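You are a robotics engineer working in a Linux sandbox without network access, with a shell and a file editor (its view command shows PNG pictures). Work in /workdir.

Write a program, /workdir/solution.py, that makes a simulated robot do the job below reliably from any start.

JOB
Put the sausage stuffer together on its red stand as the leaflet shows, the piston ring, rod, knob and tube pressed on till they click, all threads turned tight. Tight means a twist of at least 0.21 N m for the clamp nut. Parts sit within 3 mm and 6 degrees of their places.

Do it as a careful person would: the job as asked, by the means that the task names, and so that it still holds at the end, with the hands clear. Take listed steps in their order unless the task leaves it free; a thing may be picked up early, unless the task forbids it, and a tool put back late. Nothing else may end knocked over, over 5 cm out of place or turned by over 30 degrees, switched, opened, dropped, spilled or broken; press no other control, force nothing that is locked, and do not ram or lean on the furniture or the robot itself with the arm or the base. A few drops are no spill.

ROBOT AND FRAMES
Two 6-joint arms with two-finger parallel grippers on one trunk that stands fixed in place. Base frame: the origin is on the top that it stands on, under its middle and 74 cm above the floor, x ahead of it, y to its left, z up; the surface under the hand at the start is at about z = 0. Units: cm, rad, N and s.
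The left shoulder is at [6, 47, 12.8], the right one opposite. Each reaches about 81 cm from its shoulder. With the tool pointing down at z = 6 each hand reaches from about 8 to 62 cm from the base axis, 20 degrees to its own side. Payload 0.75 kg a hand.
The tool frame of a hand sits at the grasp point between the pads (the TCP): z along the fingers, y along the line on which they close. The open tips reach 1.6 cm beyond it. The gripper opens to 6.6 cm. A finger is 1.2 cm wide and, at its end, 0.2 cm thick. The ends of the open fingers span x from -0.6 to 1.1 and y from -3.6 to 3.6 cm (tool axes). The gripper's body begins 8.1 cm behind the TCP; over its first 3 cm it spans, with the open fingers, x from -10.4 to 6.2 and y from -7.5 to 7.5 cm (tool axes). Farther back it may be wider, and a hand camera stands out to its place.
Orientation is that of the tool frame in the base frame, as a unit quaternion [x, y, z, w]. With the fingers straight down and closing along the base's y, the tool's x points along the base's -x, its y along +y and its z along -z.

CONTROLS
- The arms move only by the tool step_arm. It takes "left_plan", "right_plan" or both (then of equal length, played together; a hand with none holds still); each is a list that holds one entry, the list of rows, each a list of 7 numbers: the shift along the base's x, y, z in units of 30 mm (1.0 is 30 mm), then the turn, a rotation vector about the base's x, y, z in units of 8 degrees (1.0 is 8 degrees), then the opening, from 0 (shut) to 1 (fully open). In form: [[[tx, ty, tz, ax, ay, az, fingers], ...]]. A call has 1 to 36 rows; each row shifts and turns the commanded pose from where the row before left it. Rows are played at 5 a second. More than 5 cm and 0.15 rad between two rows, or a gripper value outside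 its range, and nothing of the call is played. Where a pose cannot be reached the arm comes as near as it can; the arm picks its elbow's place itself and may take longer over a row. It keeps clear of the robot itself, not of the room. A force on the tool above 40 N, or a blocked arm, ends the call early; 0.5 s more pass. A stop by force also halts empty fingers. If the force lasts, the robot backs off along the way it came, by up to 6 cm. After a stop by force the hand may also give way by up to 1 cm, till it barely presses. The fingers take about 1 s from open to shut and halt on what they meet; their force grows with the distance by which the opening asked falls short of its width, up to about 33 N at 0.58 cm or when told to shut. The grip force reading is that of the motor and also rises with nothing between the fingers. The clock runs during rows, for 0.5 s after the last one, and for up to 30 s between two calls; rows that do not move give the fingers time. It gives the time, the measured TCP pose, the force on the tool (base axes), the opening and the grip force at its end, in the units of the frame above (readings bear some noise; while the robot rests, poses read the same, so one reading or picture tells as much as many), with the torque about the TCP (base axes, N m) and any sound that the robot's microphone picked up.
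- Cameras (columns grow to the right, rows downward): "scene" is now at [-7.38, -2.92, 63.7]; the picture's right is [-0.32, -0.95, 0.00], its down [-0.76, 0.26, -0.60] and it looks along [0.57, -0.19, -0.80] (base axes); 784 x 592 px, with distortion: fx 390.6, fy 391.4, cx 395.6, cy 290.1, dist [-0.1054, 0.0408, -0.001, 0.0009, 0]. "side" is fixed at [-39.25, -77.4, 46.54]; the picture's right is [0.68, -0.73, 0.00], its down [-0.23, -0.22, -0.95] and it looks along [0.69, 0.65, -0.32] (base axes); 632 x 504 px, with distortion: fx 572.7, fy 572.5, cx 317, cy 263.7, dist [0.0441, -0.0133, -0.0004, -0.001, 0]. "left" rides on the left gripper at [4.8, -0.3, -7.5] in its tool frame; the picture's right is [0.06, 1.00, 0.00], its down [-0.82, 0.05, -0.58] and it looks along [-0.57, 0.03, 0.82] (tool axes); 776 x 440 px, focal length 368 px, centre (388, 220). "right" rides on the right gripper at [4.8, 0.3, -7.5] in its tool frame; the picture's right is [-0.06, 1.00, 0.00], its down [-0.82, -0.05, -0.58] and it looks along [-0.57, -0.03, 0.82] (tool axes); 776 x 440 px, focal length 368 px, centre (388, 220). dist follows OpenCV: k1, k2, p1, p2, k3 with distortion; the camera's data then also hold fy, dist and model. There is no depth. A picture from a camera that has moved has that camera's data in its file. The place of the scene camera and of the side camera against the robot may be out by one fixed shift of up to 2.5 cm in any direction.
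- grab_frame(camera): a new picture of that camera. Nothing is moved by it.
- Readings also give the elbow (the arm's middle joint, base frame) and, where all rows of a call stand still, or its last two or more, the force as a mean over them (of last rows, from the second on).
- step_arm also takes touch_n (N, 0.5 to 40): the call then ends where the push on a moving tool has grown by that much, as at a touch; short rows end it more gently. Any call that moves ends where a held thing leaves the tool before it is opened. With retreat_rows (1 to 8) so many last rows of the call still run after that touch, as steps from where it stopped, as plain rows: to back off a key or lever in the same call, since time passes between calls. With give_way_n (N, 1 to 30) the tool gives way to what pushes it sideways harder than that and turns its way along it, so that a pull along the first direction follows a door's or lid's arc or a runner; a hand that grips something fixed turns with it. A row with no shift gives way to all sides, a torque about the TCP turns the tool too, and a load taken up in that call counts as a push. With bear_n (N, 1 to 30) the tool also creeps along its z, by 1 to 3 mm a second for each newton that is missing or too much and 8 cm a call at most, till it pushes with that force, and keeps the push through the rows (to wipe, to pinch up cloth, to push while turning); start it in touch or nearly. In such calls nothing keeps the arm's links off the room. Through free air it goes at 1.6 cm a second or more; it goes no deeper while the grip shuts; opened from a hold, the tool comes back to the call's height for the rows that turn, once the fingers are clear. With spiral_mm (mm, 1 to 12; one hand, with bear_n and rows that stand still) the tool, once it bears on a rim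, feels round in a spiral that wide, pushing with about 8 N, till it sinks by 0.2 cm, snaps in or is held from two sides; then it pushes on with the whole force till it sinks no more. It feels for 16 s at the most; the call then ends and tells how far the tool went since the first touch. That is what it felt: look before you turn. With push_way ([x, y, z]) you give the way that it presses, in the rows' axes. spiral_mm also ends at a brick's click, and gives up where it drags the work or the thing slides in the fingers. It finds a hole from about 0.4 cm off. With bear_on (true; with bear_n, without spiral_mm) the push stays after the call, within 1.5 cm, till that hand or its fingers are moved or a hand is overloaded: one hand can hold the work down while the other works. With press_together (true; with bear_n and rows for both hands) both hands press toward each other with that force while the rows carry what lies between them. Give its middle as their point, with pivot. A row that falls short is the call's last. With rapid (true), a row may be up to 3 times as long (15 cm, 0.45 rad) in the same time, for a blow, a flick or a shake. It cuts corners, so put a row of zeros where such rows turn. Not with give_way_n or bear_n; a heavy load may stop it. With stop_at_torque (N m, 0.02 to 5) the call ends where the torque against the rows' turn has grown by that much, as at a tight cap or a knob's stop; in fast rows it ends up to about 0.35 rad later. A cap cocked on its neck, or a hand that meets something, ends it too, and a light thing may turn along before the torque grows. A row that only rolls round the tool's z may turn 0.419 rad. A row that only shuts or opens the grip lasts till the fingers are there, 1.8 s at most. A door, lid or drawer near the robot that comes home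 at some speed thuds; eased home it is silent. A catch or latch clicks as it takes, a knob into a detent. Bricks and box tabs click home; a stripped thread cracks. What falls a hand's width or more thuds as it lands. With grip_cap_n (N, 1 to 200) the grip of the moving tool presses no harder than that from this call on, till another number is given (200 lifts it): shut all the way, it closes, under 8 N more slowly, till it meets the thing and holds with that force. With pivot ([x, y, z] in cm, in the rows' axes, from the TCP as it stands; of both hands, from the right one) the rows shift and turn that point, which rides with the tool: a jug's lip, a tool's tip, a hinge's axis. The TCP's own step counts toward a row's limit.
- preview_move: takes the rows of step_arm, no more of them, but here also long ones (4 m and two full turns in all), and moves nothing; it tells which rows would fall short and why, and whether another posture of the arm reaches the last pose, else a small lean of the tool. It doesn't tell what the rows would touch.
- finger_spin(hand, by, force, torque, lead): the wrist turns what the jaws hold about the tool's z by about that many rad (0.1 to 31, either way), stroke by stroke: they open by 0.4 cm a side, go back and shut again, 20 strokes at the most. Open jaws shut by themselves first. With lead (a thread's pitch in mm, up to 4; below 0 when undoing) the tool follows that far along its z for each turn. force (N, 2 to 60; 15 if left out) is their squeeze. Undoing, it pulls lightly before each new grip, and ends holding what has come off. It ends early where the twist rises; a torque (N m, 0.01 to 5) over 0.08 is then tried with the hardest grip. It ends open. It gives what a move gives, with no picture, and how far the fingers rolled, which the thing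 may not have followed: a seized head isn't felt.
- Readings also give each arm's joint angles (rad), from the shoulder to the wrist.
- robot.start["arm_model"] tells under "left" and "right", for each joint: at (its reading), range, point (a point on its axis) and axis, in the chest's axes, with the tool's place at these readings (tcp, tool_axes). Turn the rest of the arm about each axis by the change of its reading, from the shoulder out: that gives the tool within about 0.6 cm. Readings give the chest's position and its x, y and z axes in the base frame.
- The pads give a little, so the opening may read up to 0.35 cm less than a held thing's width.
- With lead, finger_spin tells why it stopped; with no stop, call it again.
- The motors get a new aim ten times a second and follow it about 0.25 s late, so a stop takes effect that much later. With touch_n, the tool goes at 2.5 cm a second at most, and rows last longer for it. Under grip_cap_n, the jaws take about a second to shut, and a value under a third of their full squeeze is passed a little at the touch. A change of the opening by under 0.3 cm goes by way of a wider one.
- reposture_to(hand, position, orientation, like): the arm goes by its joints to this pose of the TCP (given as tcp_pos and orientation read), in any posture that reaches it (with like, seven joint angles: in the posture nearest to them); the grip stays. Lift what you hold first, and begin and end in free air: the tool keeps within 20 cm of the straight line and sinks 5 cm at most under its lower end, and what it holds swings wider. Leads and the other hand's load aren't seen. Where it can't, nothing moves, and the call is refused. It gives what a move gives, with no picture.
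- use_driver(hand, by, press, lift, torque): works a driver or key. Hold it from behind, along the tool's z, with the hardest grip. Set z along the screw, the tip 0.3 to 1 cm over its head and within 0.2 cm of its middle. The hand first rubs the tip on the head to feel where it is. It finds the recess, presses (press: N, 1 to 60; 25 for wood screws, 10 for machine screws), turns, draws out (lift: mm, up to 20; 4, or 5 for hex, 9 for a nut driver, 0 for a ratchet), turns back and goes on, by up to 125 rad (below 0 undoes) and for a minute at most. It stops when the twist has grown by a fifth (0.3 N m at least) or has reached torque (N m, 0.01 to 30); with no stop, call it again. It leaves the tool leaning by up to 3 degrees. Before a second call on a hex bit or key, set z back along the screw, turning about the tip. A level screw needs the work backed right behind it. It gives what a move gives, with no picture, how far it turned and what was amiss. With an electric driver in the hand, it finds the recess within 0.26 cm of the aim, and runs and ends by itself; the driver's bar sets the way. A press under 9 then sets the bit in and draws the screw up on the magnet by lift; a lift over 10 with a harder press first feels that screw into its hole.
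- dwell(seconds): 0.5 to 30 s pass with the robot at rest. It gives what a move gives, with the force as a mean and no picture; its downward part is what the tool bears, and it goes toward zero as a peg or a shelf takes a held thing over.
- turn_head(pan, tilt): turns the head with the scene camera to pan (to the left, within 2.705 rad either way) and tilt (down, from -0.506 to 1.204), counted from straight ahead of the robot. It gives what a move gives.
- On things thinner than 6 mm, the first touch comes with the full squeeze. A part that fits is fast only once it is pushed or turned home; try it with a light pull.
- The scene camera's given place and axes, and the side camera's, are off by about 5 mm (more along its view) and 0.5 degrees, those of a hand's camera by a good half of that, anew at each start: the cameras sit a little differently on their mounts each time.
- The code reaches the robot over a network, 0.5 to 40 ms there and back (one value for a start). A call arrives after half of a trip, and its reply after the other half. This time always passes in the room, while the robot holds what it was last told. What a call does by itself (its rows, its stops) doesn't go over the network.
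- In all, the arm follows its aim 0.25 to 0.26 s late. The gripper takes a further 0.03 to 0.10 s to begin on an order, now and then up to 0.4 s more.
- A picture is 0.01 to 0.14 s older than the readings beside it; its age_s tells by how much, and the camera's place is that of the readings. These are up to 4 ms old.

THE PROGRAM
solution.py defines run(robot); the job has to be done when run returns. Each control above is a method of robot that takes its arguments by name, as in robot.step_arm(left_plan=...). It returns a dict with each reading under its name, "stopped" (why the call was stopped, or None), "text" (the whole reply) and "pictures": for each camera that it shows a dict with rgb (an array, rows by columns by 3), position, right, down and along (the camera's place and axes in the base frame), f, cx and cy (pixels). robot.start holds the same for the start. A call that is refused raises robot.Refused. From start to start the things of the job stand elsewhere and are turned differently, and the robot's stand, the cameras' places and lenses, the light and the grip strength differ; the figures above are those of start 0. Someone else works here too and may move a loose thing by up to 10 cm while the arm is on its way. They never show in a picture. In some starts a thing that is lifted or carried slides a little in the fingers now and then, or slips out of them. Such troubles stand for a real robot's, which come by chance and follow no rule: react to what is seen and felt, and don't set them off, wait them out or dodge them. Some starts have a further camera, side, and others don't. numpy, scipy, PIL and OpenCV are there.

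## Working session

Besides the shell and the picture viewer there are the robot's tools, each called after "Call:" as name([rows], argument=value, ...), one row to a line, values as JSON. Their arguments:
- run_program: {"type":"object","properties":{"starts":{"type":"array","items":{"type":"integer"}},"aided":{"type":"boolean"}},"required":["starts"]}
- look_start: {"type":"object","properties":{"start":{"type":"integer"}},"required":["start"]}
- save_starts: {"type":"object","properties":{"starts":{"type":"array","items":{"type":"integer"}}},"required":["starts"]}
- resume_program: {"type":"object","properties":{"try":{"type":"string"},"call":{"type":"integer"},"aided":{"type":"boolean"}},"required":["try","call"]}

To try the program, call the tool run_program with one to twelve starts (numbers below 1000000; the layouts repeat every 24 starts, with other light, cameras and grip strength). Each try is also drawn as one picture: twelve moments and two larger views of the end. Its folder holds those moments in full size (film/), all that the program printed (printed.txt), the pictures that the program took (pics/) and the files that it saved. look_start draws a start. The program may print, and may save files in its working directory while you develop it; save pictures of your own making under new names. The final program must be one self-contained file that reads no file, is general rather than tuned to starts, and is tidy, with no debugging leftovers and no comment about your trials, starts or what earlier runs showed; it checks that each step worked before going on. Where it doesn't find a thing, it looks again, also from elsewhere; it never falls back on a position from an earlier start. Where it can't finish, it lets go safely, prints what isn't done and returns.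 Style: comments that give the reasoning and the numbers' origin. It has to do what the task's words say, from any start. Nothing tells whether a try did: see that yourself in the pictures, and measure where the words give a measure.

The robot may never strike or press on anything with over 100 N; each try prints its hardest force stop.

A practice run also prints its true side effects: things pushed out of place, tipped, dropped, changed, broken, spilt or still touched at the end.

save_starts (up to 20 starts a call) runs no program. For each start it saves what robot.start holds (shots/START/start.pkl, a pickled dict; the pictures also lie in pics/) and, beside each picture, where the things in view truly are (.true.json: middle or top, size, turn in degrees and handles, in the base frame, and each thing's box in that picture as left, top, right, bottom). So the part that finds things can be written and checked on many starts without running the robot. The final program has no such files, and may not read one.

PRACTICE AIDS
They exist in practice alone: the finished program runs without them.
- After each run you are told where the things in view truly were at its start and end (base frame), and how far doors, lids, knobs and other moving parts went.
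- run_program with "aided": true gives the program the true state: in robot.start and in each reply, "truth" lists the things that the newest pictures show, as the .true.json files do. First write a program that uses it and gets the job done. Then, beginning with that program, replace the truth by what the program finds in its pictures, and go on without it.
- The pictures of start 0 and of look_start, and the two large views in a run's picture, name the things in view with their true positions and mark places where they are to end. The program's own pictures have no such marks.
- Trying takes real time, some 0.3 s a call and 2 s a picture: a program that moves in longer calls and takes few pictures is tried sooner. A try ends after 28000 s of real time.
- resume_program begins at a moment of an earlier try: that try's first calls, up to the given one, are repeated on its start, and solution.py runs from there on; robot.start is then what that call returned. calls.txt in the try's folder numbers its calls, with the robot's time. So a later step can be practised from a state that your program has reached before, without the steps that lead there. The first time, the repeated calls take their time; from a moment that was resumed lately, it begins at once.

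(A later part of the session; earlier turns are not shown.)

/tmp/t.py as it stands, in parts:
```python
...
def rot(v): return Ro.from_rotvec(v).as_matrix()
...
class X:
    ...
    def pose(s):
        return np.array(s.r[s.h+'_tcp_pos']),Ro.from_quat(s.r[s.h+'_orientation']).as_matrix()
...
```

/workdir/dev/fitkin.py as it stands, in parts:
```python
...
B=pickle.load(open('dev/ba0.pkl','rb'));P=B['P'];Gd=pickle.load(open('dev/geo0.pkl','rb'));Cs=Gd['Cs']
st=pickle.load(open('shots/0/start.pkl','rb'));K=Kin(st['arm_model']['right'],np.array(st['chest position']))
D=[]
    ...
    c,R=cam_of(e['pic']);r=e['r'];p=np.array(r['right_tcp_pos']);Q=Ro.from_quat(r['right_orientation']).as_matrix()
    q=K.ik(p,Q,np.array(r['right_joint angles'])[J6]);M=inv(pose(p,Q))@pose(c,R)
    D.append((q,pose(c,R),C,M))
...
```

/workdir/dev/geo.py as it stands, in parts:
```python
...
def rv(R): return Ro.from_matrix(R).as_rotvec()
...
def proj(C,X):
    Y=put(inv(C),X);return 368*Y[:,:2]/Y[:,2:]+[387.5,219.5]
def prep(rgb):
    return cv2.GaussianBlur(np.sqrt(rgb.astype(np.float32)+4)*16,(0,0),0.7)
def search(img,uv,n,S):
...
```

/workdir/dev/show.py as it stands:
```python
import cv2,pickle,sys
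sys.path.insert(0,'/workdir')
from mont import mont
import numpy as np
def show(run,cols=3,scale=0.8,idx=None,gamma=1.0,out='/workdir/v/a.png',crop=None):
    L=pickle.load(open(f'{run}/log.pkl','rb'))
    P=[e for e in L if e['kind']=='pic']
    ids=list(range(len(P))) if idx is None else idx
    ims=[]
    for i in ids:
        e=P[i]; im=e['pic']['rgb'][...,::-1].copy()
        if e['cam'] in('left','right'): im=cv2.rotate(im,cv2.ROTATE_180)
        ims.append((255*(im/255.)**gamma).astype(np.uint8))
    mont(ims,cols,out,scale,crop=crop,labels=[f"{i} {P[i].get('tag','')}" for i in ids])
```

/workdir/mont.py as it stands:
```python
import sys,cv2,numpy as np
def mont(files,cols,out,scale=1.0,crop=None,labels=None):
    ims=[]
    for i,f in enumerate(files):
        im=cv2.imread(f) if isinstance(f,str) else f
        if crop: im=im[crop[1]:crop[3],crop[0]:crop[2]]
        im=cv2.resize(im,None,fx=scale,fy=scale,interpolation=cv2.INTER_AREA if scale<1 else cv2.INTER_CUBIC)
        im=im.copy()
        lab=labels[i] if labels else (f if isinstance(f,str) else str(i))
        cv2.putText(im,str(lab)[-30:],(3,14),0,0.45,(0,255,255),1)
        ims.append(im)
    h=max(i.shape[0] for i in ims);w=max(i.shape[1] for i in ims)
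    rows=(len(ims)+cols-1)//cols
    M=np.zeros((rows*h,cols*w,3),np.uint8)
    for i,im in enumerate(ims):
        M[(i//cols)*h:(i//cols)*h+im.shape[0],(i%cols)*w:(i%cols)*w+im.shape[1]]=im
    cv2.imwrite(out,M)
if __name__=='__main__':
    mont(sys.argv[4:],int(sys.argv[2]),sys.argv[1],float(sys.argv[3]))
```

```bash
cd /workdir; ls -la --time-style=full-iso runs/*/log.pkl
```

```text
-rw-r--r-- 1 agent agent 23052737 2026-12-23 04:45:36.591424098 +0000 runs/004_start0/log.pkl
-rw-r--r-- 1 agent agent 18688438 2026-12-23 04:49:42.071433070 +0000 runs/005_start0/log.pkl
-rw-r--r-- 1 agent agent 26981874 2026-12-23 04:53:03.279440424 +0000 runs/006_start0/log.pkl
-rw-r--r-- 1 agent agent 25049185 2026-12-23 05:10:14.315478108 +0000 runs/007_start22/log.pkl
-rw-r--r-- 1 agent agent 25049061 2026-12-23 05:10:32.859478786 +0000 runs/007_start6/log.pkl
-rw-r--r-- 1 agent agent 25049189 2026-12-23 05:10:31.259478727 +0000 runs/007_start9/log.pkl
```

```bash
cd /workdir; python - <<'E'
import sys;sys.path.insert(0,'dev')
from show import *
L=pickle.load(open('runs/007_start6/log.pkl','rb'))
P=[e for e in L if e['kind']=='pic']
for e in P[-4:]:print(e['r']['right_gripper_width'],e['r']['right_finger_force'])
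ims=[(255*(e['pic']['rgb'][...,::-1]/255.)**0.5).astype(np.uint8) for e in P[-4:]]
mont(ims,2,'v/a.png')
E
```

```text
6.6 0.1
3.99 0.1
2.01 0.1
0.0 17.3
```

View /workdir/v/a.png

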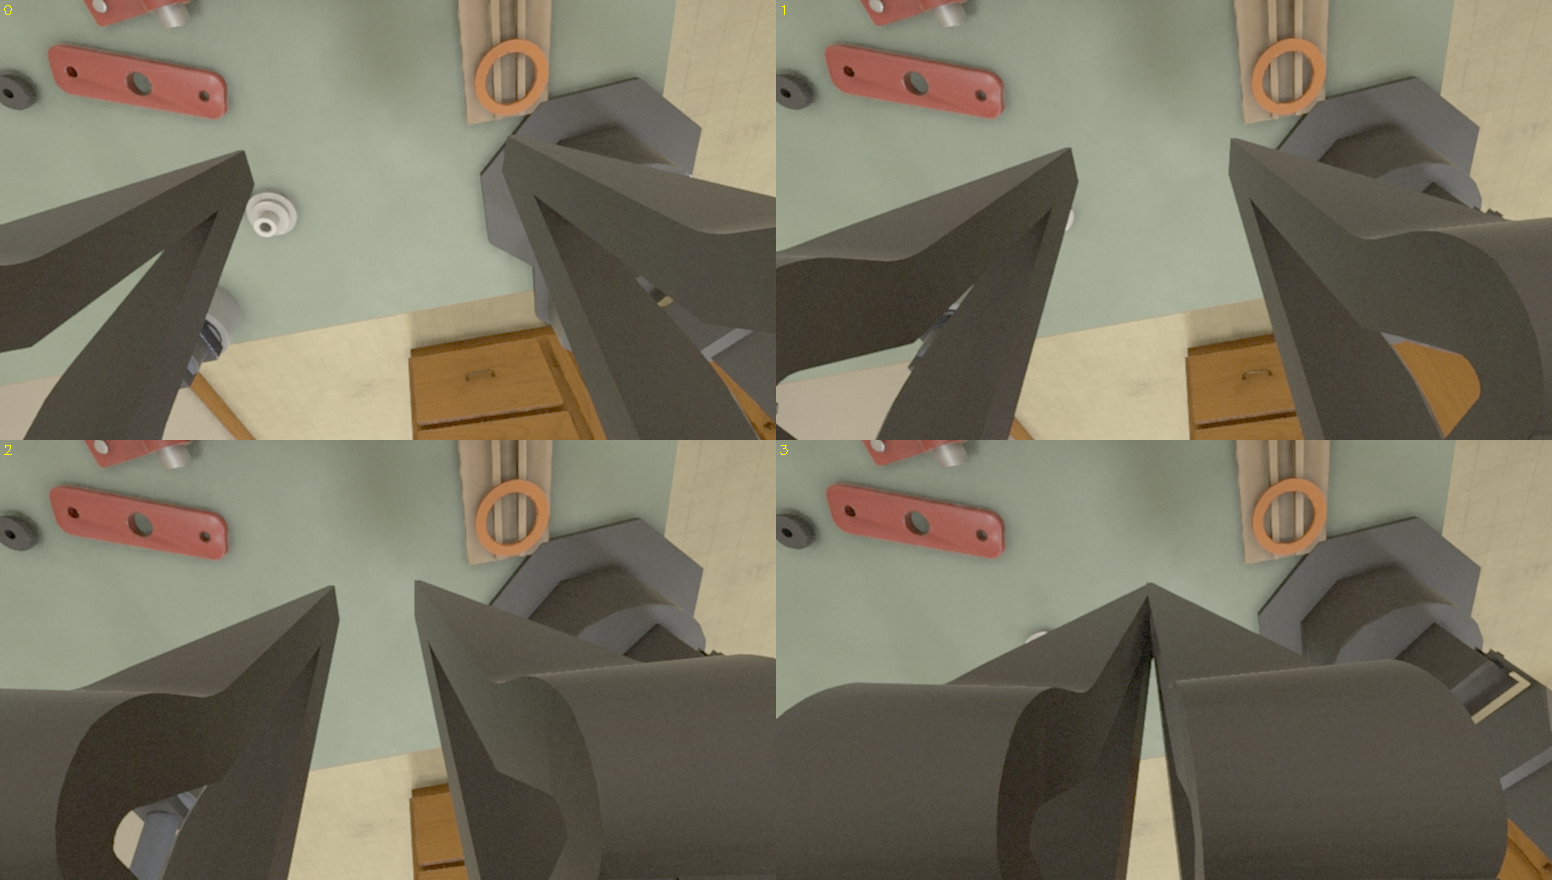

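```bash
cd /workdir; cat > dev/fitfing.py <<'E'
from ov import *
from scipy.optimize import least_squares
np.set_printoptions(precision=3,suppress=True,linewidth=200)
M0=pose([4.76,0.29,-7.51],rot(np.radians([-26.95,-28.55,90.2])))
D=[]
for k,s in enumerate((6,9,22)):
    L=pickle.load(open(f'runs/007_start{s}/log.pkl','rb'));P=[e for e in L if e['kind']=='pic']
    for e in P[-4:]+P[:13:3]: D.append((k,e['r']['right_gripper_width'],e['pic']['rgb']))
for s in range(28):
    D.append((3+s,6.6,pickle.load(open(f'shots/{s}/start.pkl','rb'))['pictures']['right']['rgb']))
ns=31
def lines(g,w):
    out=[]
    for sg in(1,-1):
        f=lambda x,y,z:np.array([x,sg*(y+w/2),z])
        A=f(g[0],g[1],1.6);B=f(g[2],g[3],g[4]);C=f(g[5],g[6],-4);A2=f(g[7],g[8],1.6);Dd=f(g[9],g[10],-2)
        for a,b,n in((A,B,6),(B,C,24),(A2,Dd,20)): out.append(a+(b-a)*np.linspace(.1,.9,n)[:,None])
    return out
g0=np.array([.85,0,-.35,0,1.6,-2.3,.5,.85,.15,2.0,1.7]);x=np.r_[g0,np.zeros(6*ns)]
def cam(x,k): v=x[11+6*k:17+6*k];return pose(M0[:3,3]+v[:3],rot(v[3:])@M0[:3,:3])
imgs=[prep(d[2]) for d in D]
dark=[cv2.GaussianBlur(np.log(d[2].astype(np.float32).mean(2)+8),(0,0),1) for d in D]
def samp(x,i):
    k,w,_=D[i];C=cam(x,k);U=[proj(C,l) for l in lines(x[:11],w)]
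    N=[]
    for j,u in enumerate(U):
        t=u[-1]-u[0];t/=np.linalg.norm(t);N.append(np.tile(np.array([-t[1],t[0]])*(1,1,-1,-1,-1,1)[j],(len(u),1)))
    return np.vstack(U),np.vstack(N)
for it,S in enumerate([30,30,20,12,8,5,4,3,3]):
    obs=[]
    for i in range(len(D)):
        uv,n=samp(x,i);s=np.arange(-S-1,S+1.01,.5);gq=(uv[:,None]+s[None,:,None]*n[:,None]).astype(np.float32)
        if S>5:
            pr=cv2.remap(dark[i],gq[...,0],gq[...,1],cv2.INTER_LINEAR,borderMode=cv2.BORDER_REPLICATE);gr=(pr[:,4:]-pr[:,:-4])*(pr[:,:-4]<np.log(45));off=s[2:-2][gr.argmax(1)];mag=gr.max(1)*30
        else: off,mag=search(imgs[i],uv,n,S)
        ok=(uv[:,0]>5)&(uv[:,0]<770)&(uv[:,1]<435)&(mag>6)
        if D[i][1]<1: ok&=(np.arange(100)%50>=30)&(uv[:,1]<210)
        if D[i][1]<5: ok&=(np.arange(100)%50<30)|(uv[:,1]<210)
        obs.append((uv+n*off[:,None],n,ok))
    def res(x): return np.concatenate([((samp(x,i)[0]-o[0])*o[1]).sum(1)[o[2]] for i,o in enumerate(obs)])
    pr=np.r_[[.01,.1,.2,.1,.2,1,1,.01,.2,1,1],np.tile([.25,.25,.25,.004,.004,.004],ns)];x0=np.r_[g0,np.zeros(6*ns)]
    r=res(x);J=np.zeros((len(r),len(x)));own=np.concatenate([np.full(o[2].sum(),D[i][0]) for i,o in enumerate(obs)])
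    for j in range(11): J[:,j]=(res(x+1e-5*np.eye(len(x))[j])-r)/1e-5
    for j in range(6):
        d=np.zeros(len(x));d[11+j::6]=1e-5;J[np.arange(len(r)),11+6*own+j]=(res(x+d)-r)/1e-5
    w=1/(1+(r/(.3*S))**2)/1.**2
    x-=np.linalg.solve(J.T@(J*w[:,None])+np.diag(1/pr**2),J.T@(w*r)+(x-x0)/pr**2);print(S,np.median(np.abs(r)),x[:11])
c=x[11:].reshape(-1,6);print(c[:,:3].T);print(np.degrees(c[:,3:].T));print(c.mean(0),c.std(0))
print([round(float(np.median(np.abs(r[own==k]))),2) for k in range(ns)])
ims=[]
for i in(0,1,2,3):
    im=(255*(D[i][2][...,::-1]/255.)**0.5).astype(np.uint8).copy()
    for u in samp(x,i)[0]: cv2.circle(im,tuple(np.round(u).astype(int)),1,(0,0,255),-1)
    ims.append(im)
mont(ims,2,'v/a.png');pickle.dump(x,open('dev/fing.pkl','wb'))
E
python dev/fitfing.py
```

```text
30 6.499999999999985 [ 0.85   0.003 -0.215  0.037  1.529 -2.369  0.64   0.852 -0.7    1.352  3.472]
30 1.0000000000000153 [ 0.85   0.022 -0.277  0.035  1.612 -2.382  0.625  0.856 -0.67   0.886  3.848]
20 0.5000000000000164 [ 0.85   0.032 -0.075  0.02   1.534 -2.103  0.59   0.846  0.119  1.713  1.208]
12 0.5000000000000128 [ 0.85   0.034 -0.074  0.014  1.533 -2.03   0.55   0.846  0.095  1.655  1.517]
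8 0.4999999999999971 [ 0.85   0.03  -0.089  0.012  1.546 -2.037  0.544  0.847  0.084  1.65   1.559]
5 0.4364749006927479 [ 0.85   0.016 -0.154 -0.     1.559 -2.136  0.549  0.85  -0.001  1.605  1.541]
4 0.15269114822146246 [ 0.85   0.014 -0.164 -0.     1.568 -2.154  0.551  0.851  0.008  1.589  1.563]
3 0.1248297691345108 [ 0.85   0.015 -0.165 -0.     1.567 -2.156  0.552  0.851  0.018  1.587  1.57 ]
3 0.12002621963620769 [ 0.85   0.015 -0.165  0.     1.568 -2.156  0.552  0.851  0.022  1.587  1.572]
[[-0.22   0.086  0.012 -0.25   0.109 -0.222  0.136 -0.348  0.038 -0.218 -0.297 -0.235  0.084  0.321  0.151  0.04  -0.239  0.058 -0.021 -0.321 -0.056  0.009 -0.149  0.03  -0.119  0.024  0.257 -0.052
   0.112  0.52  -0.166]
 [ 0.33  -0.027  0.083  0.222  0.143 -0.035  0.149  0.463 -0.095  0.302  0.296 -0.121 -0.033 -0.069  0.087  0.014  0.078 -0.069  0.073  0.074  0.067 -0.027 -0.098 -0.178  0.231  0.077  0.213 -0.191
   0.215  0.158  0.054]
 [ 0.441 -0.379 -0.114  0.182 -0.257  0.011  0.154  0.699  0.259  0.441  0.085 -0.189 -0.371  0.013  0.034  0.077  0.575 -0.223 -0.042  0.034  0.043 -0.188  0.175 -0.062  0.168 -0.113 -0.339 -0.094
   0.29  -0.583  0.301]]
[[ 0.29   0.01   0.143  0.222  0.254 -0.045  0.173 -0.014  0.188  0.175  0.249  0.074  0.004  0.215  0.17   0.518  0.191  0.125  0.262  0.1    0.163  0.088  0.082  0.093  0.114  0.118  0.133 -0.052
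  -0.046 -0.     0.164]
 [-0.071 -0.054  0.203  0.184 -0.091  0.01  -0.099 -0.046  0.081 -0.085 -0.04   0.015 -0.051  0.172  0.034  0.132  0.029 -0.031 -0.006 -0.15  -0.033 -0.058 -0.018  0.004  0.045  0.13  -0.232 -0.021
   0.084 -0.035 -0.067]
 [ 0.06   0.066  0.08   0.27  -0.048  0.225 -0.097 -0.096  0.226 -0.042  0.098  0.164  0.038  0.14   0.005  0.017 -0.074  0.044  0.364  0.189 -0.13   0.177  0.243  0.084  0.053  0.063  0.194  0.345
   0.138  0.297  0.163]]
[-0.03   0.077  0.033  0.002 -0.     0.002] [0.197 0.155 0.285 0.002 0.002 0.002]
[0.15, 0.2, 0.13, 0.16, 0.07, 0.07, 0.11, 0.11, 0.12, 0.09, 0.11, 0.36, 0.09, 0.14, 0.18, 0.15, 0.14, 0.06, 0.14, 0.07, 0.07, 0.09, 0.07, 0.08, 0.07, 0.08, 0.1, 0.07, 0.09, 0.1, 0.11]
```

```bash
mkdir -p /workdir/src; cd /workdir; cat > src/a_geo.py <<'E'
"""Put the sausage stuffer together with the right arm, in the leaflet's order.

The arm's readings are degrees off and its joints stick, while the fits are half a
millimetre wide. So the program first calibrates the arm on pictures of the fixed stand,
and then, for each part: finds it, picks it up, measures how it lies in the fingers,
steers the part (not the hand) to its place, and checks that it sits there.

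Units are cm, rad, N and s. A pose is a 4 x 4 matrix; a twist is a shift and a rotation
vector, both along the base axes, about the origin of the pose that it is applied to.
"""
import itertools

import cv2
import numpy as np

# ---------------------------------------------------------------- poses

EYE = np.eye(4)
UP = np.array([0.0, 0.0, 1.0])
inv = np.linalg.inv
norm = np.linalg.norm


def rot(vector):
    return cv2.Rodrigues(np.array(vector, float))[0]


def rotvec(R):
    """Rotation vector of R; written out because OpenCV's rounds tiny turns to zero."""
    v = np.array([R[2, 1] - R[1, 2], R[0, 2] - R[2, 0], R[1, 0] - R[0, 1]]) / 2
    sine, cosine = norm(v), (np.trace(R) - 1) / 2
    if cosine < -0.9:
        return cv2.Rodrigues(np.array(R))[0].ravel()
    return v * np.arctan2(sine, cosine) / max(sine, 1e-12)


def pose(p=(0, 0, 0), R=EYE[:3, :3]):
    T = np.eye(4)
    T[:3, :3], T[:3, 3] = R, p
    return T


def turned(x=0.0, y=0.0, z=0.0):
    """A pure rotation, by a rotation vector in degrees."""
    return pose(R=rot(np.radians([x, y, z])))


def shifted(x=0.0, y=0.0, z=0.0):
    return pose((x, y, z))


def put(T, points):
    return np.asarray(points) @ T[:3, :3].T + T[:3, 3]


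def nudge(T, twist):
    return pose(T[:3, 3] + twist[:3], rot(twist[3:]) @ T[:3, :3])


def twist_to(goal, T):
    return np.r_[goal[:3, 3] - T[:3, 3], rotvec(goal[:3, :3] @ T[:3, :3].T)]


def carry(origin, point):
    """Matrix that restates a twist about `origin` as a twist about `point`."""
    A = np.eye(6)
    A[:3, 3:] = np.cross(EYE[:3, :3], point - origin).T
    return A


def in_axes(T):
    """Matrix that restates a twist along T's own axes along the base axes."""
    return np.kron(np.eye(2), T[:3, :3])


def unit(v):
    return v / np.maximum(norm(v, axis=-1, keepdims=True), 1e-12)


def grid(*axes):
    return np.stack(np.meshgrid(*axes, indexing="ij"), -1).reshape(-1, len(axes))


def span(reach, step):
    """Values from -reach to reach, zero among them."""
    n = int(round(reach / step))
    return np.arange(-n, n + 1) * step


# ---------------------------------------------------------------- solids

EDGE_STEP = 0.25  # between samples on an edge: 9 px at the fingers, 3 px from high above


class Lathe:
    """A solid of revolution about z, from its (radius, z) outline.

    `blind` lists the outline's corners that show no usable edge in a picture.
    """

    def __init__(self, outline, T=EYE, blind=()):
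        self.outline, self.T, self.blind = np.array(outline, float), T, blind

    def edges(self, eye):
        """Points and directions of the circles, and of the silhouette seen from `eye`."""
        eye = put(inv(self.T), eye)
        points, ways = [], []
        for i, (r, z) in enumerate(self.outline):
            if r > 0 and i not in self.blind:
                a = np.linspace(0, 2 * np.pi, int(2 * np.pi * r / EDGE_STEP) + 8, endpoint=False)
                points.append(np.c_[r * np.cos(a), r * np.sin(a), z + 0 * a])
                ways.append(np.c_[-np.sin(a), np.cos(a), 0 * a])
        for (r0, z0), (r1, z1) in zip(self.outline, self.outline[1:]):
            if z1 - z0 < 0.05:
                continue
            slope = (r1 - r0) / (z1 - z0)
            cosine = (r0 + slope * (eye[2] - z0)) / np.hypot(*eye[:2])
            n = int((z1 - z0) / EDGE_STEP) + 1
            t = (np.arange(n) + 0.5) / n
            for side in (-1, 1) if abs(cosine) < 1 else ():
                a = np.arctan2(eye[1], eye[0]) + side * np.arccos(cosine)
                r = r0 + (r1 - r0) * t
                points.append(np.c_[r * np.cos(a), r * np.sin(a), z0 + (z1 - z0) * t])
                ways.append(np.tile([slope * np.cos(a), slope * np.sin(a), 1], (n, 1)))
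        return put(self.T, np.vstack(points)), np.vstack(ways) @ self.T[:3, :3].T

    def hit(self, eye, rays):
        """Distance along each ray to the surface, infinite where it misses."""
        o, d = put(inv(self.T), eye), rays @ self.T[:3, :3]
        best = np.full(len(d), np.inf)
        with np.errstate(all="ignore"):
            for (r0, z0), (r1, z1) in zip(self.outline, self.outline[1:]):
                if z0 == z1:
                    t = (z0 - o[2]) / d[:, 2]
                    r = np.hypot(o[0] + t * d[:, 0], o[1] + t * d[:, 1])
                    best = np.where((t > 0) & (t < best) & ((r - r0) * (r - r1) <= 0), t, best)
                    continue
                slope = (r1 - r0) / (z1 - z0)
                u, v = r0 + slope * (o[2] - z0), slope * d[:, 2]
                a = d[:, 0] ** 2 + d[:, 1] ** 2 - v * v
                b = d[:, :2] @ o[:2] - u * v
                root = np.sqrt(b * b - a * (o[:2] @ o[:2] - u * u))
                for t in (-b - root) / a, (-b + root) / a:
                    z = o[2] + t * d[:, 2]
                    best = np.where((t > 0) & (t < best) & ((z - z0) * (z - z1) <= 0), t, best)
        return best


class Slab:
    """A flat box with rounded corners, from z = 0 up."""

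    def __init__(self, half_x, half_y, corner, height):
        a = (np.arange(4)[:, None] + np.linspace(0, 1, 4)).ravel() * np.pi / 2
        signs = np.repeat([[1, 1], [-1, 1], [-1, -1], [1, -1]], 4, axis=0)
        self.rim = signs * [half_x - corner, half_y - corner] + corner * np.c_[np.cos(a), np.sin(a)]
        self.sides = np.roll(self.rim, -1, axis=0) - self.rim
        self.height = height
        out = unit(self.sides[:, ::-1] * [1, -1])
        self.normals = np.vstack([np.c_[out, np.zeros(len(out))], UP, -UP])
        self.offsets = np.r_[(out * self.rim).sum(1), height, 0]

    def edges(self, eye):
        points, ways = [], []
        for (start, side), z in itertools.product(zip(self.rim, self.sides), (0, self.height)):
            n = int(norm(side) / EDGE_STEP) + 1
            points.append(np.c_[start + side * (np.arange(n)[:, None] + 0.5) / n, np.full(n, z)])
            ways.append(np.tile(np.r_[side, 0], (n, 1)))
        return np.vstack(points), np.vstack(ways)

    def hit(self, eye, rays):
        slant = rays @ self.normals.T
        with np.errstate(all="ignore"):
            t = (self.offsets - self.normals @ eye) / slant
        enter = np.where(slant < 0, t, -np.inf).max(1)
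        leave = np.where(slant > 0, t, np.inf).min(1)
        return np.where((enter < leave) & (enter > 0), enter, np.inf)


class Wires:
    """Bare straight edges that hide nothing."""

    def __init__(self, ends, count):
        ends = np.array(ends, float)
        ways = ends[:, 1] - ends[:, 0]
        t = np.linspace(0.1, 0.9, count)[:, None]
        self.points = (ends[:, None, 0] + t * ways[:, None]).reshape(-1, 3)
        self.ways = np.repeat(ways, count, axis=0)

    def edges(self, eye):
        return self.points, self.ways

    def hit(self, eye, rays):
        return np.full(len(rays), np.inf)


E
cat > src/b_parts.py <<'E'
# ---------------------------------------------------------------- the kit

# All sizes were measured by fitting these outlines to close-up pictures from many sides.
# A part's origin is the middle of its underside, z its axis. The stand's origin is on the
# table under the cup, with the spout towards -x and the tie rods along y.
TIE_ROD_Y, TIE_ROD_TOP = 5.41, 20.76
SPOUT = shifted(z=3.0) @ turned(y=-90)

SOLIDS = {
    "stand": [
        Slab(4.97, 7.48, 0.2, 0.6),
        Lathe([(3.606, 0.6), (3.606, 6.38), (3.247, 6.38), (3.247, 4.45), (1.144, 4.45), (0, 4.45)],
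              blind=[0]),
        Lathe([(1.54, 3), (1.54, 5.26), (1.064, 5.26), (1.064, 6.555), (0.65, 6.555), (0.65, 3.5)],
              SPOUT, blind=[0, 5]),
        *[Lathe([(0.39, 0.6), (0.39, TIE_ROD_TOP), (0, TIE_ROD_TOP)], shifted(y=y), blind=[0])
          for y in (-TIE_ROD_Y, TIE_ROD_Y)],
        *[Lathe([(0.476, 0.6), (0.476, 0.975), (0, 0.975)], shifted(x, y))
          for x in (-3.72, 3.72) for y in (-6.22, 6.22)]],
    "seal": [Lathe([(2.09, 0), (2.99, 0), (2.99, 0.5), (2.09, 0.5), (2.09, 0)], blind=[4])],
    "piston": [Lathe([(0, 0), (2.61, 0), (2.61, 0.85), (2.0, 0.85), (2.0, 1.66), (1.11, 1.66),
                      (1.11, 3.4), (0.6, 3.4), (0.6, 1.5)], blind=[8])],
    "ring": [Lathe([(2.054, 0), (2.583, 0), (2.583, 0.7), (2.054, 0.7), (2.054, 0)], blind=[4])],
    "rod": [Lathe([(0, 0), (0.6, 0), (0.6, 15), (0, 15)])],
    "barrel": [Lathe([(2.7, 0), (3.0, 0), (3.0, 12.5), (2.7, 12.5), (2.7, 0)], blind=[0, 4])],
    "yoke": [
        Slab(7.06, 1.95, 1.19, 1.2),
        *[Lathe([(r, 1.2), (0, 1.2)], shifted(x))
          for x, r in ((0, 1.0), (TIE_ROD_Y, 0.44), (-TIE_ROD_Y, 0.44))]],
    "bush": [Lathe([(0, 0), (0.9, 0), (0.9, 1.14), (1.5, 1.14), (1.5, 2), (0.64, 2), (0.64, 0)],
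                   blind=[6])],
    "nut": [Lathe([(0, 0), (0.835, 0), (0.835, 0.56), (1.44, 0.56), (1.44, 1.6), (0.39, 1.6),
                   (0.39, 0)], blind=[6])],
    "knob": [Lathe([(0, 0), (1.37, 0), (1.37, 1.58), (2.175, 1.58), (2.175, 2.65), (1.0, 3.3),
                    (0, 3.35)], blind=[5])],
    "tube": [Lathe([(0, 0), (1.6, 0), (1.6, 1.8), (1.3, 1.8), (0.9, 3.5), (0.8, 10), (0, 10)],
                   blind=[4])],
}

# The hand camera's nominal place in the tool frame, from the robot's description.
MOUNT = shifted(4.76, 0.29, -7.51) @ turned(-26.95, -28.55, 90.2)


def finger_corners(opening, side):
    """Corners of a finger's outline in the tool frame, fitted to pictures at four openings:
    the tip's two corners, and a point up the inner and up the outer edge."""
    corners = np.array([(0.85, 0.02, 1.6), (-0.165, 0, 1.57), (-2.156, 0.552, -4), (1.587, 1.572, -2)])
    return (corners + [0, opening / 2, 0]) * [1, side, 1]


def finger_edges(opening):
    fingers = [finger_corners(opening, side) for side in (-1, 1)]
    return [Wires([c[[i, j]] for c in fingers for i, j in ((0, 1), (1, 2), (0, 3))], 16)]


E
python - <<'E'
import pickle,sys,numpy as np
sys.path.insert(0,'/workdir/dev')
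from geo import *
L=pickle.load(open('/workdir/runs/007_start6/log.pkl','rb'))
for e in L:
    if e['kind']=='pic':
        p=e['pic'];r=e['r'];T=pose(r['right_tcp_pos'],Ro.from_quat(r['right_orientation']).as_matrix())
        C=pose(p['position'],np.array([p['right'],p['down'],p['along']]).T);M=inv(T)@C
        print(np.round(M[:3,3],2),np.round(np.degrees(rv(M[:3,:3])),2),p['age_s'])
E
```

```text
[ 4.75  0.27 -7.53] [-26.94 -28.48  90.25] 0.017
[ 4.72  0.26 -7.54] [-26.8  -28.46  90.25] 0.019
[ 4.71  0.27 -7.52] [-26.87 -28.48  90.24] 0.03
[ 4.76  0.28 -7.55] [-26.85 -28.49  90.25] 0.022
[ 4.77  0.28 -7.52] [-26.82 -28.57  90.18] 0.023
[ 4.78  0.26 -7.52] [-26.85 -28.59  90.21] 0.035
[ 4.76  0.26 -7.55] [-26.92 -28.53  90.27] 0.036
[ 4.78  0.3  -7.51] [-26.93 -28.5   90.27] 0.047
[ 4.77  0.25 -7.5 ] [-26.93 -28.54  90.35] 0.039
[ 4.74  0.3  -7.54] [-26.92 -28.45  90.28] 0.04
[ 4.77  0.26 -7.53] [-26.92 -28.51  90.27] 0.019
[ 4.75  0.28 -7.53] [-26.89 -28.64  90.29] 0.02
[ 4.73  0.27 -7.55] [-26.88 -28.43  90.25] 0.032
[ 4.77  0.26 -7.49] [-26.82 -28.51  90.22] 0.033
[ 4.73  0.25 -7.53] [-27.   -28.43  90.3 ] 0.034
[ 4.76  0.26 -7.52] [-26.9  -28.45  90.24] 0.046
[ 4.77  0.27 -7.53] [-26.85 -28.52  90.19] 0.018
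[ 4.79  0.3  -7.49] [-26.94 -28.62  90.15] 0.02
[ 4.78  0.29 -7.54] [-26.88 -28.59  90.14] 0.045
[ 4.78  0.3  -7.54] [-26.84 -28.64  90.24] 0.047
```

```bash
cd /workdir; cat > src/c_see.py <<'E'
# ---------------------------------------------------------------- pictures

class Picture:
    """One picture, the pose of its camera, and the maps that the searches read."""

    def __init__(self, data, camera=None, mount=None, opening=None):
        self.rgb = data["rgb"]
        given = np.array([data["right"], data["down"], data["along"]]).T
        self.camera = pose(data["position"], given) if camera is None else camera
        self.focal = np.array([data["f"], data.get("fy", data["f"])])
        self.centre = np.array([data["cx"], data["cy"]]) - 0.5
        self.dist = data.get("dist")
        # The square root evens out the grain between dark and bright places.
        self.fine = cv2.GaussianBlur(16 * np.sqrt(self.rgb.astype(np.float32) + 4), (0, 0), 0.7)
        self.open = np.zeros(self.rgb.shape[:2], np.uint8)
        self.open[4:-4, 4:-4] = 1
        if mount is not None:
            self.mask_fingers(mount, opening)

    def mask_fingers(self, mount, opening):
        """Close the wedge behind each finger's outline, and the finger's base below it."""
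        fingers = np.zeros_like(self.open)
        for side in (-1, 1):
            tip, heel, inner, outer = finger_corners(opening, side)
            base = np.array([2.75, side * (opening / 2 + 1.0), -5.2])
            wedge = [tip, heel, inner, base, outer + 0.8 * (outer - tip)]
            wedge, base = [self.pixels(put(inv(mount), p)) for p in (wedge, [base, base + [0, side, 0]])]
            far = [wedge[k] + 900 * unit(wedge[k] - wedge[k0]) for k, k0 in ((2, 1), (4, 0))]
            for corners in [wedge[0], wedge[1], *far], [base[0], base[0] + 30 * (base[1] - base[0]), far[0]]:
                cv2.fillConvexPoly(fingers, cv2.convexHull(np.int32(np.round(corners))), 1)
        self.open[cv2.dilate(fingers, np.ones((9, 9), np.uint8)) > 0] = 0

    def pixels(self, seen):
        """Pixels of points given in the camera's own frame; far outside for those behind it."""
        xy = np.clip(seen[..., :2] / np.maximum(seen[..., 2:], 0.1), -50, 50)
        if self.dist is not None:
            k1, k2, p1, p2, k3 = self.dist
            x, y = xy[..., 0], xy[..., 1]
            rr = np.minimum(x * x + y * y, 2.5)
            skew = np.stack([2 * p1 * x * y + p2 * (rr + 2 * x * x),
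                             2 * p2 * x * y + p1 * (rr + 2 * y * y)], -1)
            xy = xy * (1 + rr * (k1 + rr * (k2 + rr * k3)))[..., None] + skew
        return np.where(seen[..., 2:] > 0.1, xy * self.focal + self.centre, -1e3)

    def project(self, points):
        return self.pixels(put(inv(self.camera), points))

    def read(self, image, pixels):
        ij = np.rint(pixels).astype(int)
        return image[ij[..., 1].clip(0, len(image) - 1), ij[..., 0].clip(0, image.shape[1] - 1)]

    def shows(self, points, bodies):
        """Which points are in view: not behind a finger or one of the (solids, pose) bodies."""
        eye = self.camera[:3, 3]
        seen = self.read(self.open, self.project(points)) > 0
        rays, reach = unit(points - eye), norm(points - eye, axis=1)
        for solids, T in bodies:
            for solid in solids:
                i = np.flatnonzero(seen)
                seen[i] = solid.hit(put(inv(T), eye), rays[i] @ T[:3, :3]) > reach[i] - 0.06
        return seen

    def outline(self, solids, T, others=()):
        """The body's visible edge samples: points, and their normals in the picture."""
        eye = put(inv(T), self.camera[:3, 3])
        points, ways = (np.vstack(v) for v in zip(*(s.edges(eye) for s in solids)))
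        points, ways = put(T, points), unit(ways) @ T[:3, :3].T
        seen = self.shows(points, [(solids, T), *others])
        points, ways = points[seen], ways[seen]
        along = unit(self.project(points + 0.01 * ways) - self.project(points))
        return points, along[:, ::-1] * [-1, 1]

    def nearest_edges(self, pixels, normals, reach):
        """Along each normal: sub-pixel offset and strength of the best edge within reach."""
        steps = np.arange(-reach - 1, reach + 1.01, 0.5)
        profile = 0
        for aside in (-1, 0, 1):
            line = (pixels + aside * normals[:, ::-1] * [-1, 1])[:, None] + steps[:, None] * normals[:, None]
            profile += cv2.remap(self.fine, line.astype(np.float32), None, cv2.INTER_LINEAR,
                                 borderMode=cv2.BORDER_REPLICATE) / 3
        strength, steps = contrast(profile[:, 2:] - profile[:, :-2]), steps[2:-2]
        before, here, after = strength[:, :-2], strength[:, 1:-1], strength[:, 2:]
        merit = here * (here >= before) * (here > after) * np.exp(-(steps / reach) ** 2)
        best = np.arange(len(pixels)), merit.argmax(1)
        bend = np.minimum(before[best] - 2 * here[best] + after[best], -1e-6)
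        offset = steps[best[1]] + np.clip(0.25 * (before[best] - after[best]) / bend, -0.5, 0.5)
        return offset, here[best] * (merit[best] > 0)

    def evidence(self, solids, T, others, reach):
        """What the edges say about a twist of the body: information matrix, pull, and the
        share of its visible outline that lies on an edge of the picture."""
        points, normals = self.outline(solids, T, others)
        if len(points) < 8:
            return np.zeros((6, 6)), np.zeros(6), 0.0
        pixels = self.project(points)
        offset, strength = self.nearest_edges(pixels, normals, reach)
        slide = np.stack([((self.project(points + 0.01 * e) - pixels) * normals).sum(1) / 0.01
                          for e in EYE[:3, :3]], 1)
        J = np.c_[slide, np.cross(points - T[:3, 3], slide)]
        # A clear edge is good to 0.7 px; faint ones (grain is about 2) and far ones count less.
        weight = np.clip((strength - 2) / 8, 0, 1) / (1 + (offset / (0.3 * reach)) ** 2) / 0.7 ** 2
        share = np.mean((strength > 3.5) & (np.abs(offset) < 1.2))
        return J.T @ (J * weight[:, None]), J.T @ (weight * offset), share


def contrast(change):
    """Size of a change of colour; hue counts double, as shadows and gloss leave it alone."""
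    grey = change.mean(-1)
    return np.sqrt(grey ** 2 + 4 * ((change - grey[..., None]) ** 2).sum(-1))


def spread(shift, turn_degrees, axes=EYE):
    """Covariance of a twist from its standard deviations along the given axes."""
    sigma = np.r_[np.broadcast_to(shift, 3), np.radians(np.broadcast_to(turn_degrees, 3))]
    return in_axes(axes) @ np.diag(sigma ** 2) @ in_axes(axes).T


def fit(pictures, solids, guess, doubt, others=(), reaches=(8, 6, 4, 3, 2.5, 2), start=None):
    """Pull a body onto the edges in the pictures, held to `guess` by the covariance `doubt`.

    Returns its pose, the best share of outline that any picture confirms, and the covariance.
    """
    T, prior = guess if start is None else start, inv(doubt)
    for reach in reaches:
        information, pull, shares = zip(*(p.evidence(solids, T, others, reach) for p in pictures))
        covariance = inv(sum(information) + prior)
        T = nudge(T, covariance @ (sum(pull) + prior @ twist_to(guess, T)))
    return T, max(shares), covariance


E
cat > dev/lib.py <<'E'
import glob,pickle,sys,os
sys.path.insert(0,'/workdir')
from mont import mont
for _f in sorted(glob.glob('/workdir/src/*.py')): exec(compile(open(_f).read(),_f,'exec'))
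from scipy.spatial.transform import Rotation as Ro
np.set_printoptions(precision=2,suppress=True,linewidth=200)
def drawn(pic,bodies,s=1,gamma=.6,box=None,others=(),mask=False):
    im=(255*(pic.rgb[...,::-1]/255.)**gamma).astype(np.uint8)
    if mask: im[...,0][pic.open==0]=160
    im=cv2.resize(im,None,fx=s,fy=s,interpolation=cv2.INTER_CUBIC);U=[]
    for k,(so,T) in enumerate(bodies):
        P,n=pic.outline(so,T,[b for j,b in enumerate(bodies) if j!=k]+list(others));u=pic.project(P);U.append(u)
        for v in u: cv2.circle(im,tuple(np.round((v+.5)*s-.5).astype(int)),1 if s>2 else 0,((255,255,0),(0,255,255),(255,0,255))[k%3],-1)
    if box is not None:
        if np.isscalar(box): c=pic.project(bodies[0][1][:3,3]) if not len(U[0]) else (U[0].min(0)+U[0].max(0))/2;box=(int(c[0]),int(c[1]),box,box)
        im=cv2.getRectSubPix(im,(2*box[2]*s,2*box[3]*s),(box[0]*s-.5,box[1]*s-.5))
    return im
E
cat > dev/t1.py <<'E'
exec(open('/workdir/dev/lib.py').read())
L=pickle.load(open('runs/007_start6/log.pkl','rb'));P=[e for e in L if e['kind']=='pic']
p=Picture(P[0]['pic'],camera=MOUNT)
T,sh,cov=fit([p],finger_edges(6.6),EYE,spread(.3,.2),reaches=(30,30,20,12,8,4,3,2));print(twist_to(T,EYE),sh)
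M=inv(T)@MOUNT;print(twist_to(M,MOUNT))
mont([drawn(Picture(e['pic'],M,M,e['r']['right_gripper_width']),[],mask=True) for e in P[-4:]],2,'v/a.png',.7)
E
python dev/t1.py
```

```text
[ 0.23 -0.29 -0.43 -0.01  0.   -0.  ] 0.9895833333333334
[-0.22  0.34  0.44  0.01 -0.    0.  ]
```

View /workdir/v/a.png

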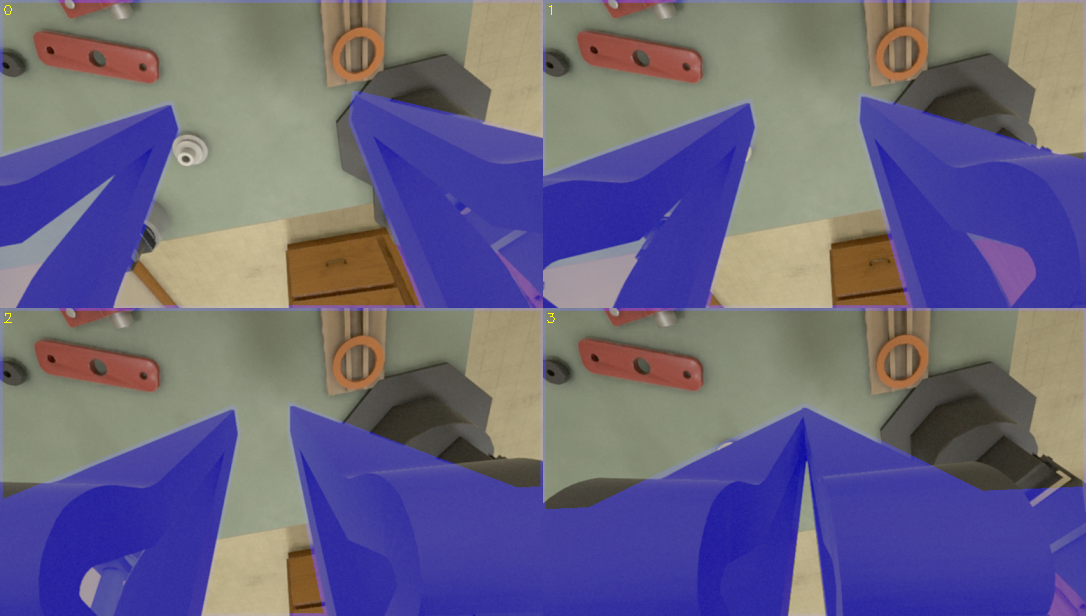

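```bash
cd /workdir; sed -i 's/base = np.array(\[2.75, side/base = np.array([3.0, side/' src/c_see.py; cat > src/d_kin.py <<'E'
# ---------------------------------------------------------------- the arm's model

JOINTS = [0, 1, 3, 4, 5, 6]  # the reading at index 2 belongs to no joint


class Kinematics:
    """The right arm as its model gives it, and as it truly is: each joint is off by a
    constant and sags with the weight that it carries."""

    def __init__(self, model, chest):
        self.rest = np.array(model["at"])[JOINTS]
        self.points = np.array(model["point"])[JOINTS] + chest
        self.axes = unit(np.array(model["axis"])[JOINTS])
        self.limits = np.array(model["range"])[JOINTS]
        u, _, v = np.linalg.svd(np.array(model["tool_axes"]).T)
        self.tool = pose(np.array(model["tcp"]) + chest, u @ v)
        self.offset, self.sag = np.zeros(6), np.zeros(6)

    def forward(self, q):
        """Tool pose, and each joint's axis and a point on it."""
        R, t, axes, points = EYE[:3, :3], np.zeros(3), [], []
        for axis, point, angle in zip(self.axes, self.points, q - self.rest):
            axes.append(R @ axis)
            points.append(R @ point + t)
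            R = R @ rot(axis * angle)
            t = points[-1] - R @ point
        return pose(t, R) @ self.tool, np.array(axes), np.array(points)

    def jacobian(self, q):
        T, axes, points = self.forward(q)
        return T, np.c_[np.cross(axes, T[:3, 3] - points), axes].T

    def load(self, q):
        """Gravity's torque on each joint, in units of the hand's weight at 30 cm. The hand's
        mass lies about 12 cm behind the TCP; forearm and upper arm weigh about as much."""
        T, axes, points = self.forward(q)
        masses = [(1, 0.3 * points[1] + 0.7 * points[2]), (2, points[3]), (5, put(T, [0, 0, -12]))]
        return sum(-np.cross(axes, middle - points)[:, 2] * (np.arange(6) <= last)
                   for last, middle in masses) / 30

    def bent(self, q):
        return q + self.offset + self.sag * self.load(q)

    def true(self, q):
        return self.forward(self.bent(q))[0]

    def solve(self, goal, q):
        """The readings near q at which the tool truly has this pose, or None."""
        for _ in range(30):
            T, J = self.jacobian(self.bent(q))
            error = twist_to(goal, T)
            if np.abs(error).max() < 2e-4:
                inside = (q > self.limits[:, 0] + 0.03) & (q < self.limits[:, 1] - 0.03)
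                return q if inside.all() else None
            step = np.linalg.lstsq(J, error, rcond=1e-5)[0]
            q = q + step * min(1, 0.4 / np.abs(step).max())
        return None


E
cat > dev/t2.py <<'E'
exec(open('/workdir/dev/lib.py').read())
import time
def redmap(pic,table):
    L=np.log(cv2.GaussianBlur(pic.rgb.astype(np.float32),(0,0),1.5)+6)-table
    return ((L[...,0]-L[...,1]>0.7)&(L[...,2]-L[...,1]>-0.3)).astype(np.float32)
out={}
for s in(6,9,22):
    L=pickle.load(open(f'runs/007_start{s}/log.pkl','rb'));P=[e for e in L if e['kind']=='pic' and e['tag']=='stand'];r0=L[0]['r']
    K=Kinematics(r0['arm_model']['right'],np.array(r0['chest position']))
    d=dict(P[0]['pic']);d['rgb']=np.percentile([e['pic']['rgb'] for e in P],75,axis=0).astype(np.uint8)
    T,sh,cov=fit([Picture(d,MOUNT)],finger_edges(6.6),EYE,spread(.3,.2),reaches=(30,30,20,12,8,4))
    T,sh,cov=fit([Picture(e['pic'],MOUNT) for e in P],finger_edges(6.6),EYE,spread(.3,.2),reaches=(4,3,2),start=T)
    M=inv(T)@MOUNT;print('mount',twist_to(M,MOUNT),sh)
    S=pose(L[0]['S']);ims=[];res=[]
    for e in P:
        q=np.array(e['r']['right_joint angles'])[JOINTS];pic=Picture(e['pic'],K.true(q)@M,M,6.6)
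        tb=np.median(np.log(pic.rgb[:120].reshape(-1,3)+6.),0);red=redmap(pic,tb)*pic.open
        uv=grid(np.arange(0,776,4),np.arange(0,440,4));rays=unit(np.c_[(uv-pic.centre)/368,np.ones(len(uv))])@pic.camera[:3,:3].T
        t=np.min([so.hit(put(inv(S),pic.camera[:3,3]),rays@S[:3,:3]) for so in SOLIDS['stand'][:2]],0);m=np.isfinite(t).reshape(194,110).T.astype(np.uint8)
        tm=m-0.7*(cv2.dilate(m,np.ones((7,7)))-m.astype(np.float32));x,y,w,h=cv2.boundingRect((tm!=0).astype(np.uint8));tm=tm[y:y+h,x:x+w].astype(np.float32)
        sc=cv2.matchTemplate(np.pad((red-0.5*pic.open)[::4,::4],30),tm,cv2.TM_CCORR)[y:y+61,x:x+61];j,i=np.unravel_index(sc.argmax(),sc.shape);sft=4*np.array([i-30,j-30])
        dist=put(inv(pic.camera),S[:3,3])[2];S0=pose(S[:3,3]+pic.camera[:3,:2]@sft*dist/368,S[:3,:3])
        T,sh,cov=fit([pic],SOLIDS['stand'],S0,spread(1.5,4),reaches=(16,16,12,12,8,8,6,4,3,2.5,2,2))
        H,b,_=pic.evidence(SOLIDS['stand'],T,(),2)
        print(sft,twist_to(T,S)*[1,1,1,57,57,57],round(sh,2));ims.append(drawn(pic,[(SOLIDS['stand'],T)],box=150))
        res.append(dict(q=q,Z=inv(pic.camera)@T,H=in_axes(T).T@H@in_axes(T),sh=sh,pic={k:v for k,v in e['pic'].items() if k!='rgb'}))
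    out[s]=dict(res=res,M=M,K=(r0['arm_model']['right'],np.array(r0['chest position'])),S=S)
    if s==6: mont(ims,5,'v/a.png')
pickle.dump(out,open('dev/t2.pkl','wb'))
E
time python dev/t2.py
```

```text
mount [-0.21  0.33  0.44  0.01 -0.    0.  ] 1.0Traceback (most recent call last):
  File "/workdir/dev/t2.py", line 21, in <module>
    sc=cv2.matchTemplate(np.pad((red-0.5*pic.open)[::4,::4],30),tm,cv2.TM_CCORR)[y:y+61,x:x+61];j,i=np.unravel_index(sc.argmax(),sc.shape);sft=4*np.array([i-30,j-30])
       ~~~~~~~~~~~~~~~~~^^^^^^^^^^^^^^^^^^^^^^^^^^^^^^^^^^^^^^^^^^^^^^^^^^^^^^^^
cv2.error: OpenCV(4.12.0) /io/opencv/modules/imgproc/src/templmatch.cpp:1168: error: (-215:Assertion failed) (depth == CV_8U || depth == CV_32F) && type == _templ.type() && _img.dims() <= 2 in function 'matchTemplate'


real	0m0.570s
user	0m0.695s
sys	0m0.092s
```

```bash
cd /workdir; sed -i 's/np.pad((red-0.5\*pic.open)\[::4,::4\],30)/np.pad((red-0.3*pic.open)[::4,::4],30).astype(np.float32)/' dev/t2.py; time python dev/t2.py
```

```text
mount [-0.21  0.33  0.44  0.01 -0.    0.  ] 1.0
[-8 -8] [-0.08 -0.97  0.09 -0.64 -1.    0.92] 0.86
[-8 -4] [-0.04 -0.88  0.07 -0.91 -0.94  1.08] 0.75
[-8  4] [-0.08 -0.78  0.27 -0.57 -0.7   0.87] 0.82
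[-8  8] [-0.18 -1.02  0.03 -0.68 -0.65  0.9 ] 0.89
[-12   4] [-0.08 -1.1  -0.02 -0.94 -1.12  0.95] 0.86
[ -8 -12] [-0.41 -1.13 -0.39 -0.98 -0.74  0.69] 0.8
[  4 -12] [-0.4  -1.04 -0.26 -0.79 -0.86  0.8 ] 0.81
[ 8 -4] [-0.33 -0.93  0.03 -0.36 -0.57  0.86] 0.96
[ 4 -8] [-0.2  -0.82  0.04 -0.71 -0.82  0.95] 0.83
[-8  0] [ 0.01 -0.54  0.35 -0.43 -1.06  1.06] 0.83
[-4  4] [ 0.03 -0.49  0.5  -0.33 -1.19  0.93] 0.81
[-4 -4] [ 0.07 -0.88  0.04 -0.73 -0.77  0.87] 0.85
[-8 -8] [-0.18 -0.89  0.07 -0.46 -0.82  0.94] 0.9
mount [ 0.09 -0.01 -0.39  0.   -0.    0.  ] 1.0
[ 24 -28] [-3.32 -0.26 -0.3  -1.08  3.65 -1.07] 0.62
[ 24 -28] [-3.28 -0.35 -1.   -0.51  2.24 -1.97] 0.52
[-28 -32] [-3.25 -1.82 -0.98  0.17  2.59 -1.24] 0.46
[-32 -16] [-3.18 -0.4   0.01  1.69  2.4  -0.  ] 0.54
[  4 -32] [-2.98  0.53 -0.05  0.3   2.05 -1.61] 0.55
[32  0] [-1.93  1.78  1.78  3.43  1.54 -0.72] 0.61
[28 24] [-2.55  1.49  1.3   2.14  0.35 -1.  ] 0.55
[20 32] [-3.3  -0.07 -0.01  2.14  1.95 -1.06] 0.7
[36 12] [-3.19 -0.39 -0.89 -0.83  1.49 -2.78] 0.5
[  4 -44] [-2.88 -2.92 -1.67 -2.37  3.46 -2.11] 0.77
[ -8 -40] [-2.76 -2.6  -2.26 -2.27  3.4  -1.41] 0.74
[ 24 -28] [-4.36 -0.02 -1.2  -0.05  3.68  0.78] 0.8
[ 24 -28] [-3.08 -0.31 -0.04  1.02  1.37 -0.74] 0.48
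mount [ 0.02  0.1  -0.12  0.    0.    0.  ] 1.0
[24  4] [-1.48  2.03 -0.23 -0.3   1.42  0.66] 0.92
[24  4] [-1.36  2.09 -0.51 -0.73  1.05  0.67] 0.74
[ 12 -16] [-1.23  1.35 -0.36 -1.36  1.32  0.33] 0.81
[  0 -24] [-1.31  1.86  0.   -0.26  1.56  0.75] 0.87
[ 20 -16] [-1.24  2.44 -0.01  0.14  1.03  0.83] 0.87
[32 12] [-1.06  2.69  0.77 -2.49  0.93  0.71] 0.79
[12 36] [-1.21  2.73  0.49 -1.19  0.49  0.64] 0.81
[-8 28] [-1.43  2.01 -0.05 -0.04 -0.28  0.34] 0.74
[ 8 16] [-1.39  1.85 -0.51 -0.61  1.3   0.3 ] 0.87
[16  0] [-1.01  1.03 -0.56 -1.78  0.94  0.02] 0.83
[16 -8] [-0.81  1.15 -0.91 -1.82  0.6   0.43] 0.81
[20  0] [-1.69  2.07 -0.65 -0.68  1.01  0.93] 0.85
[28  8] [-1.26  2.    0.03 -0.11  1.47  0.56] 0.9
real	0m5.302s
user	0m9.351s
sys	0m0.136s
```

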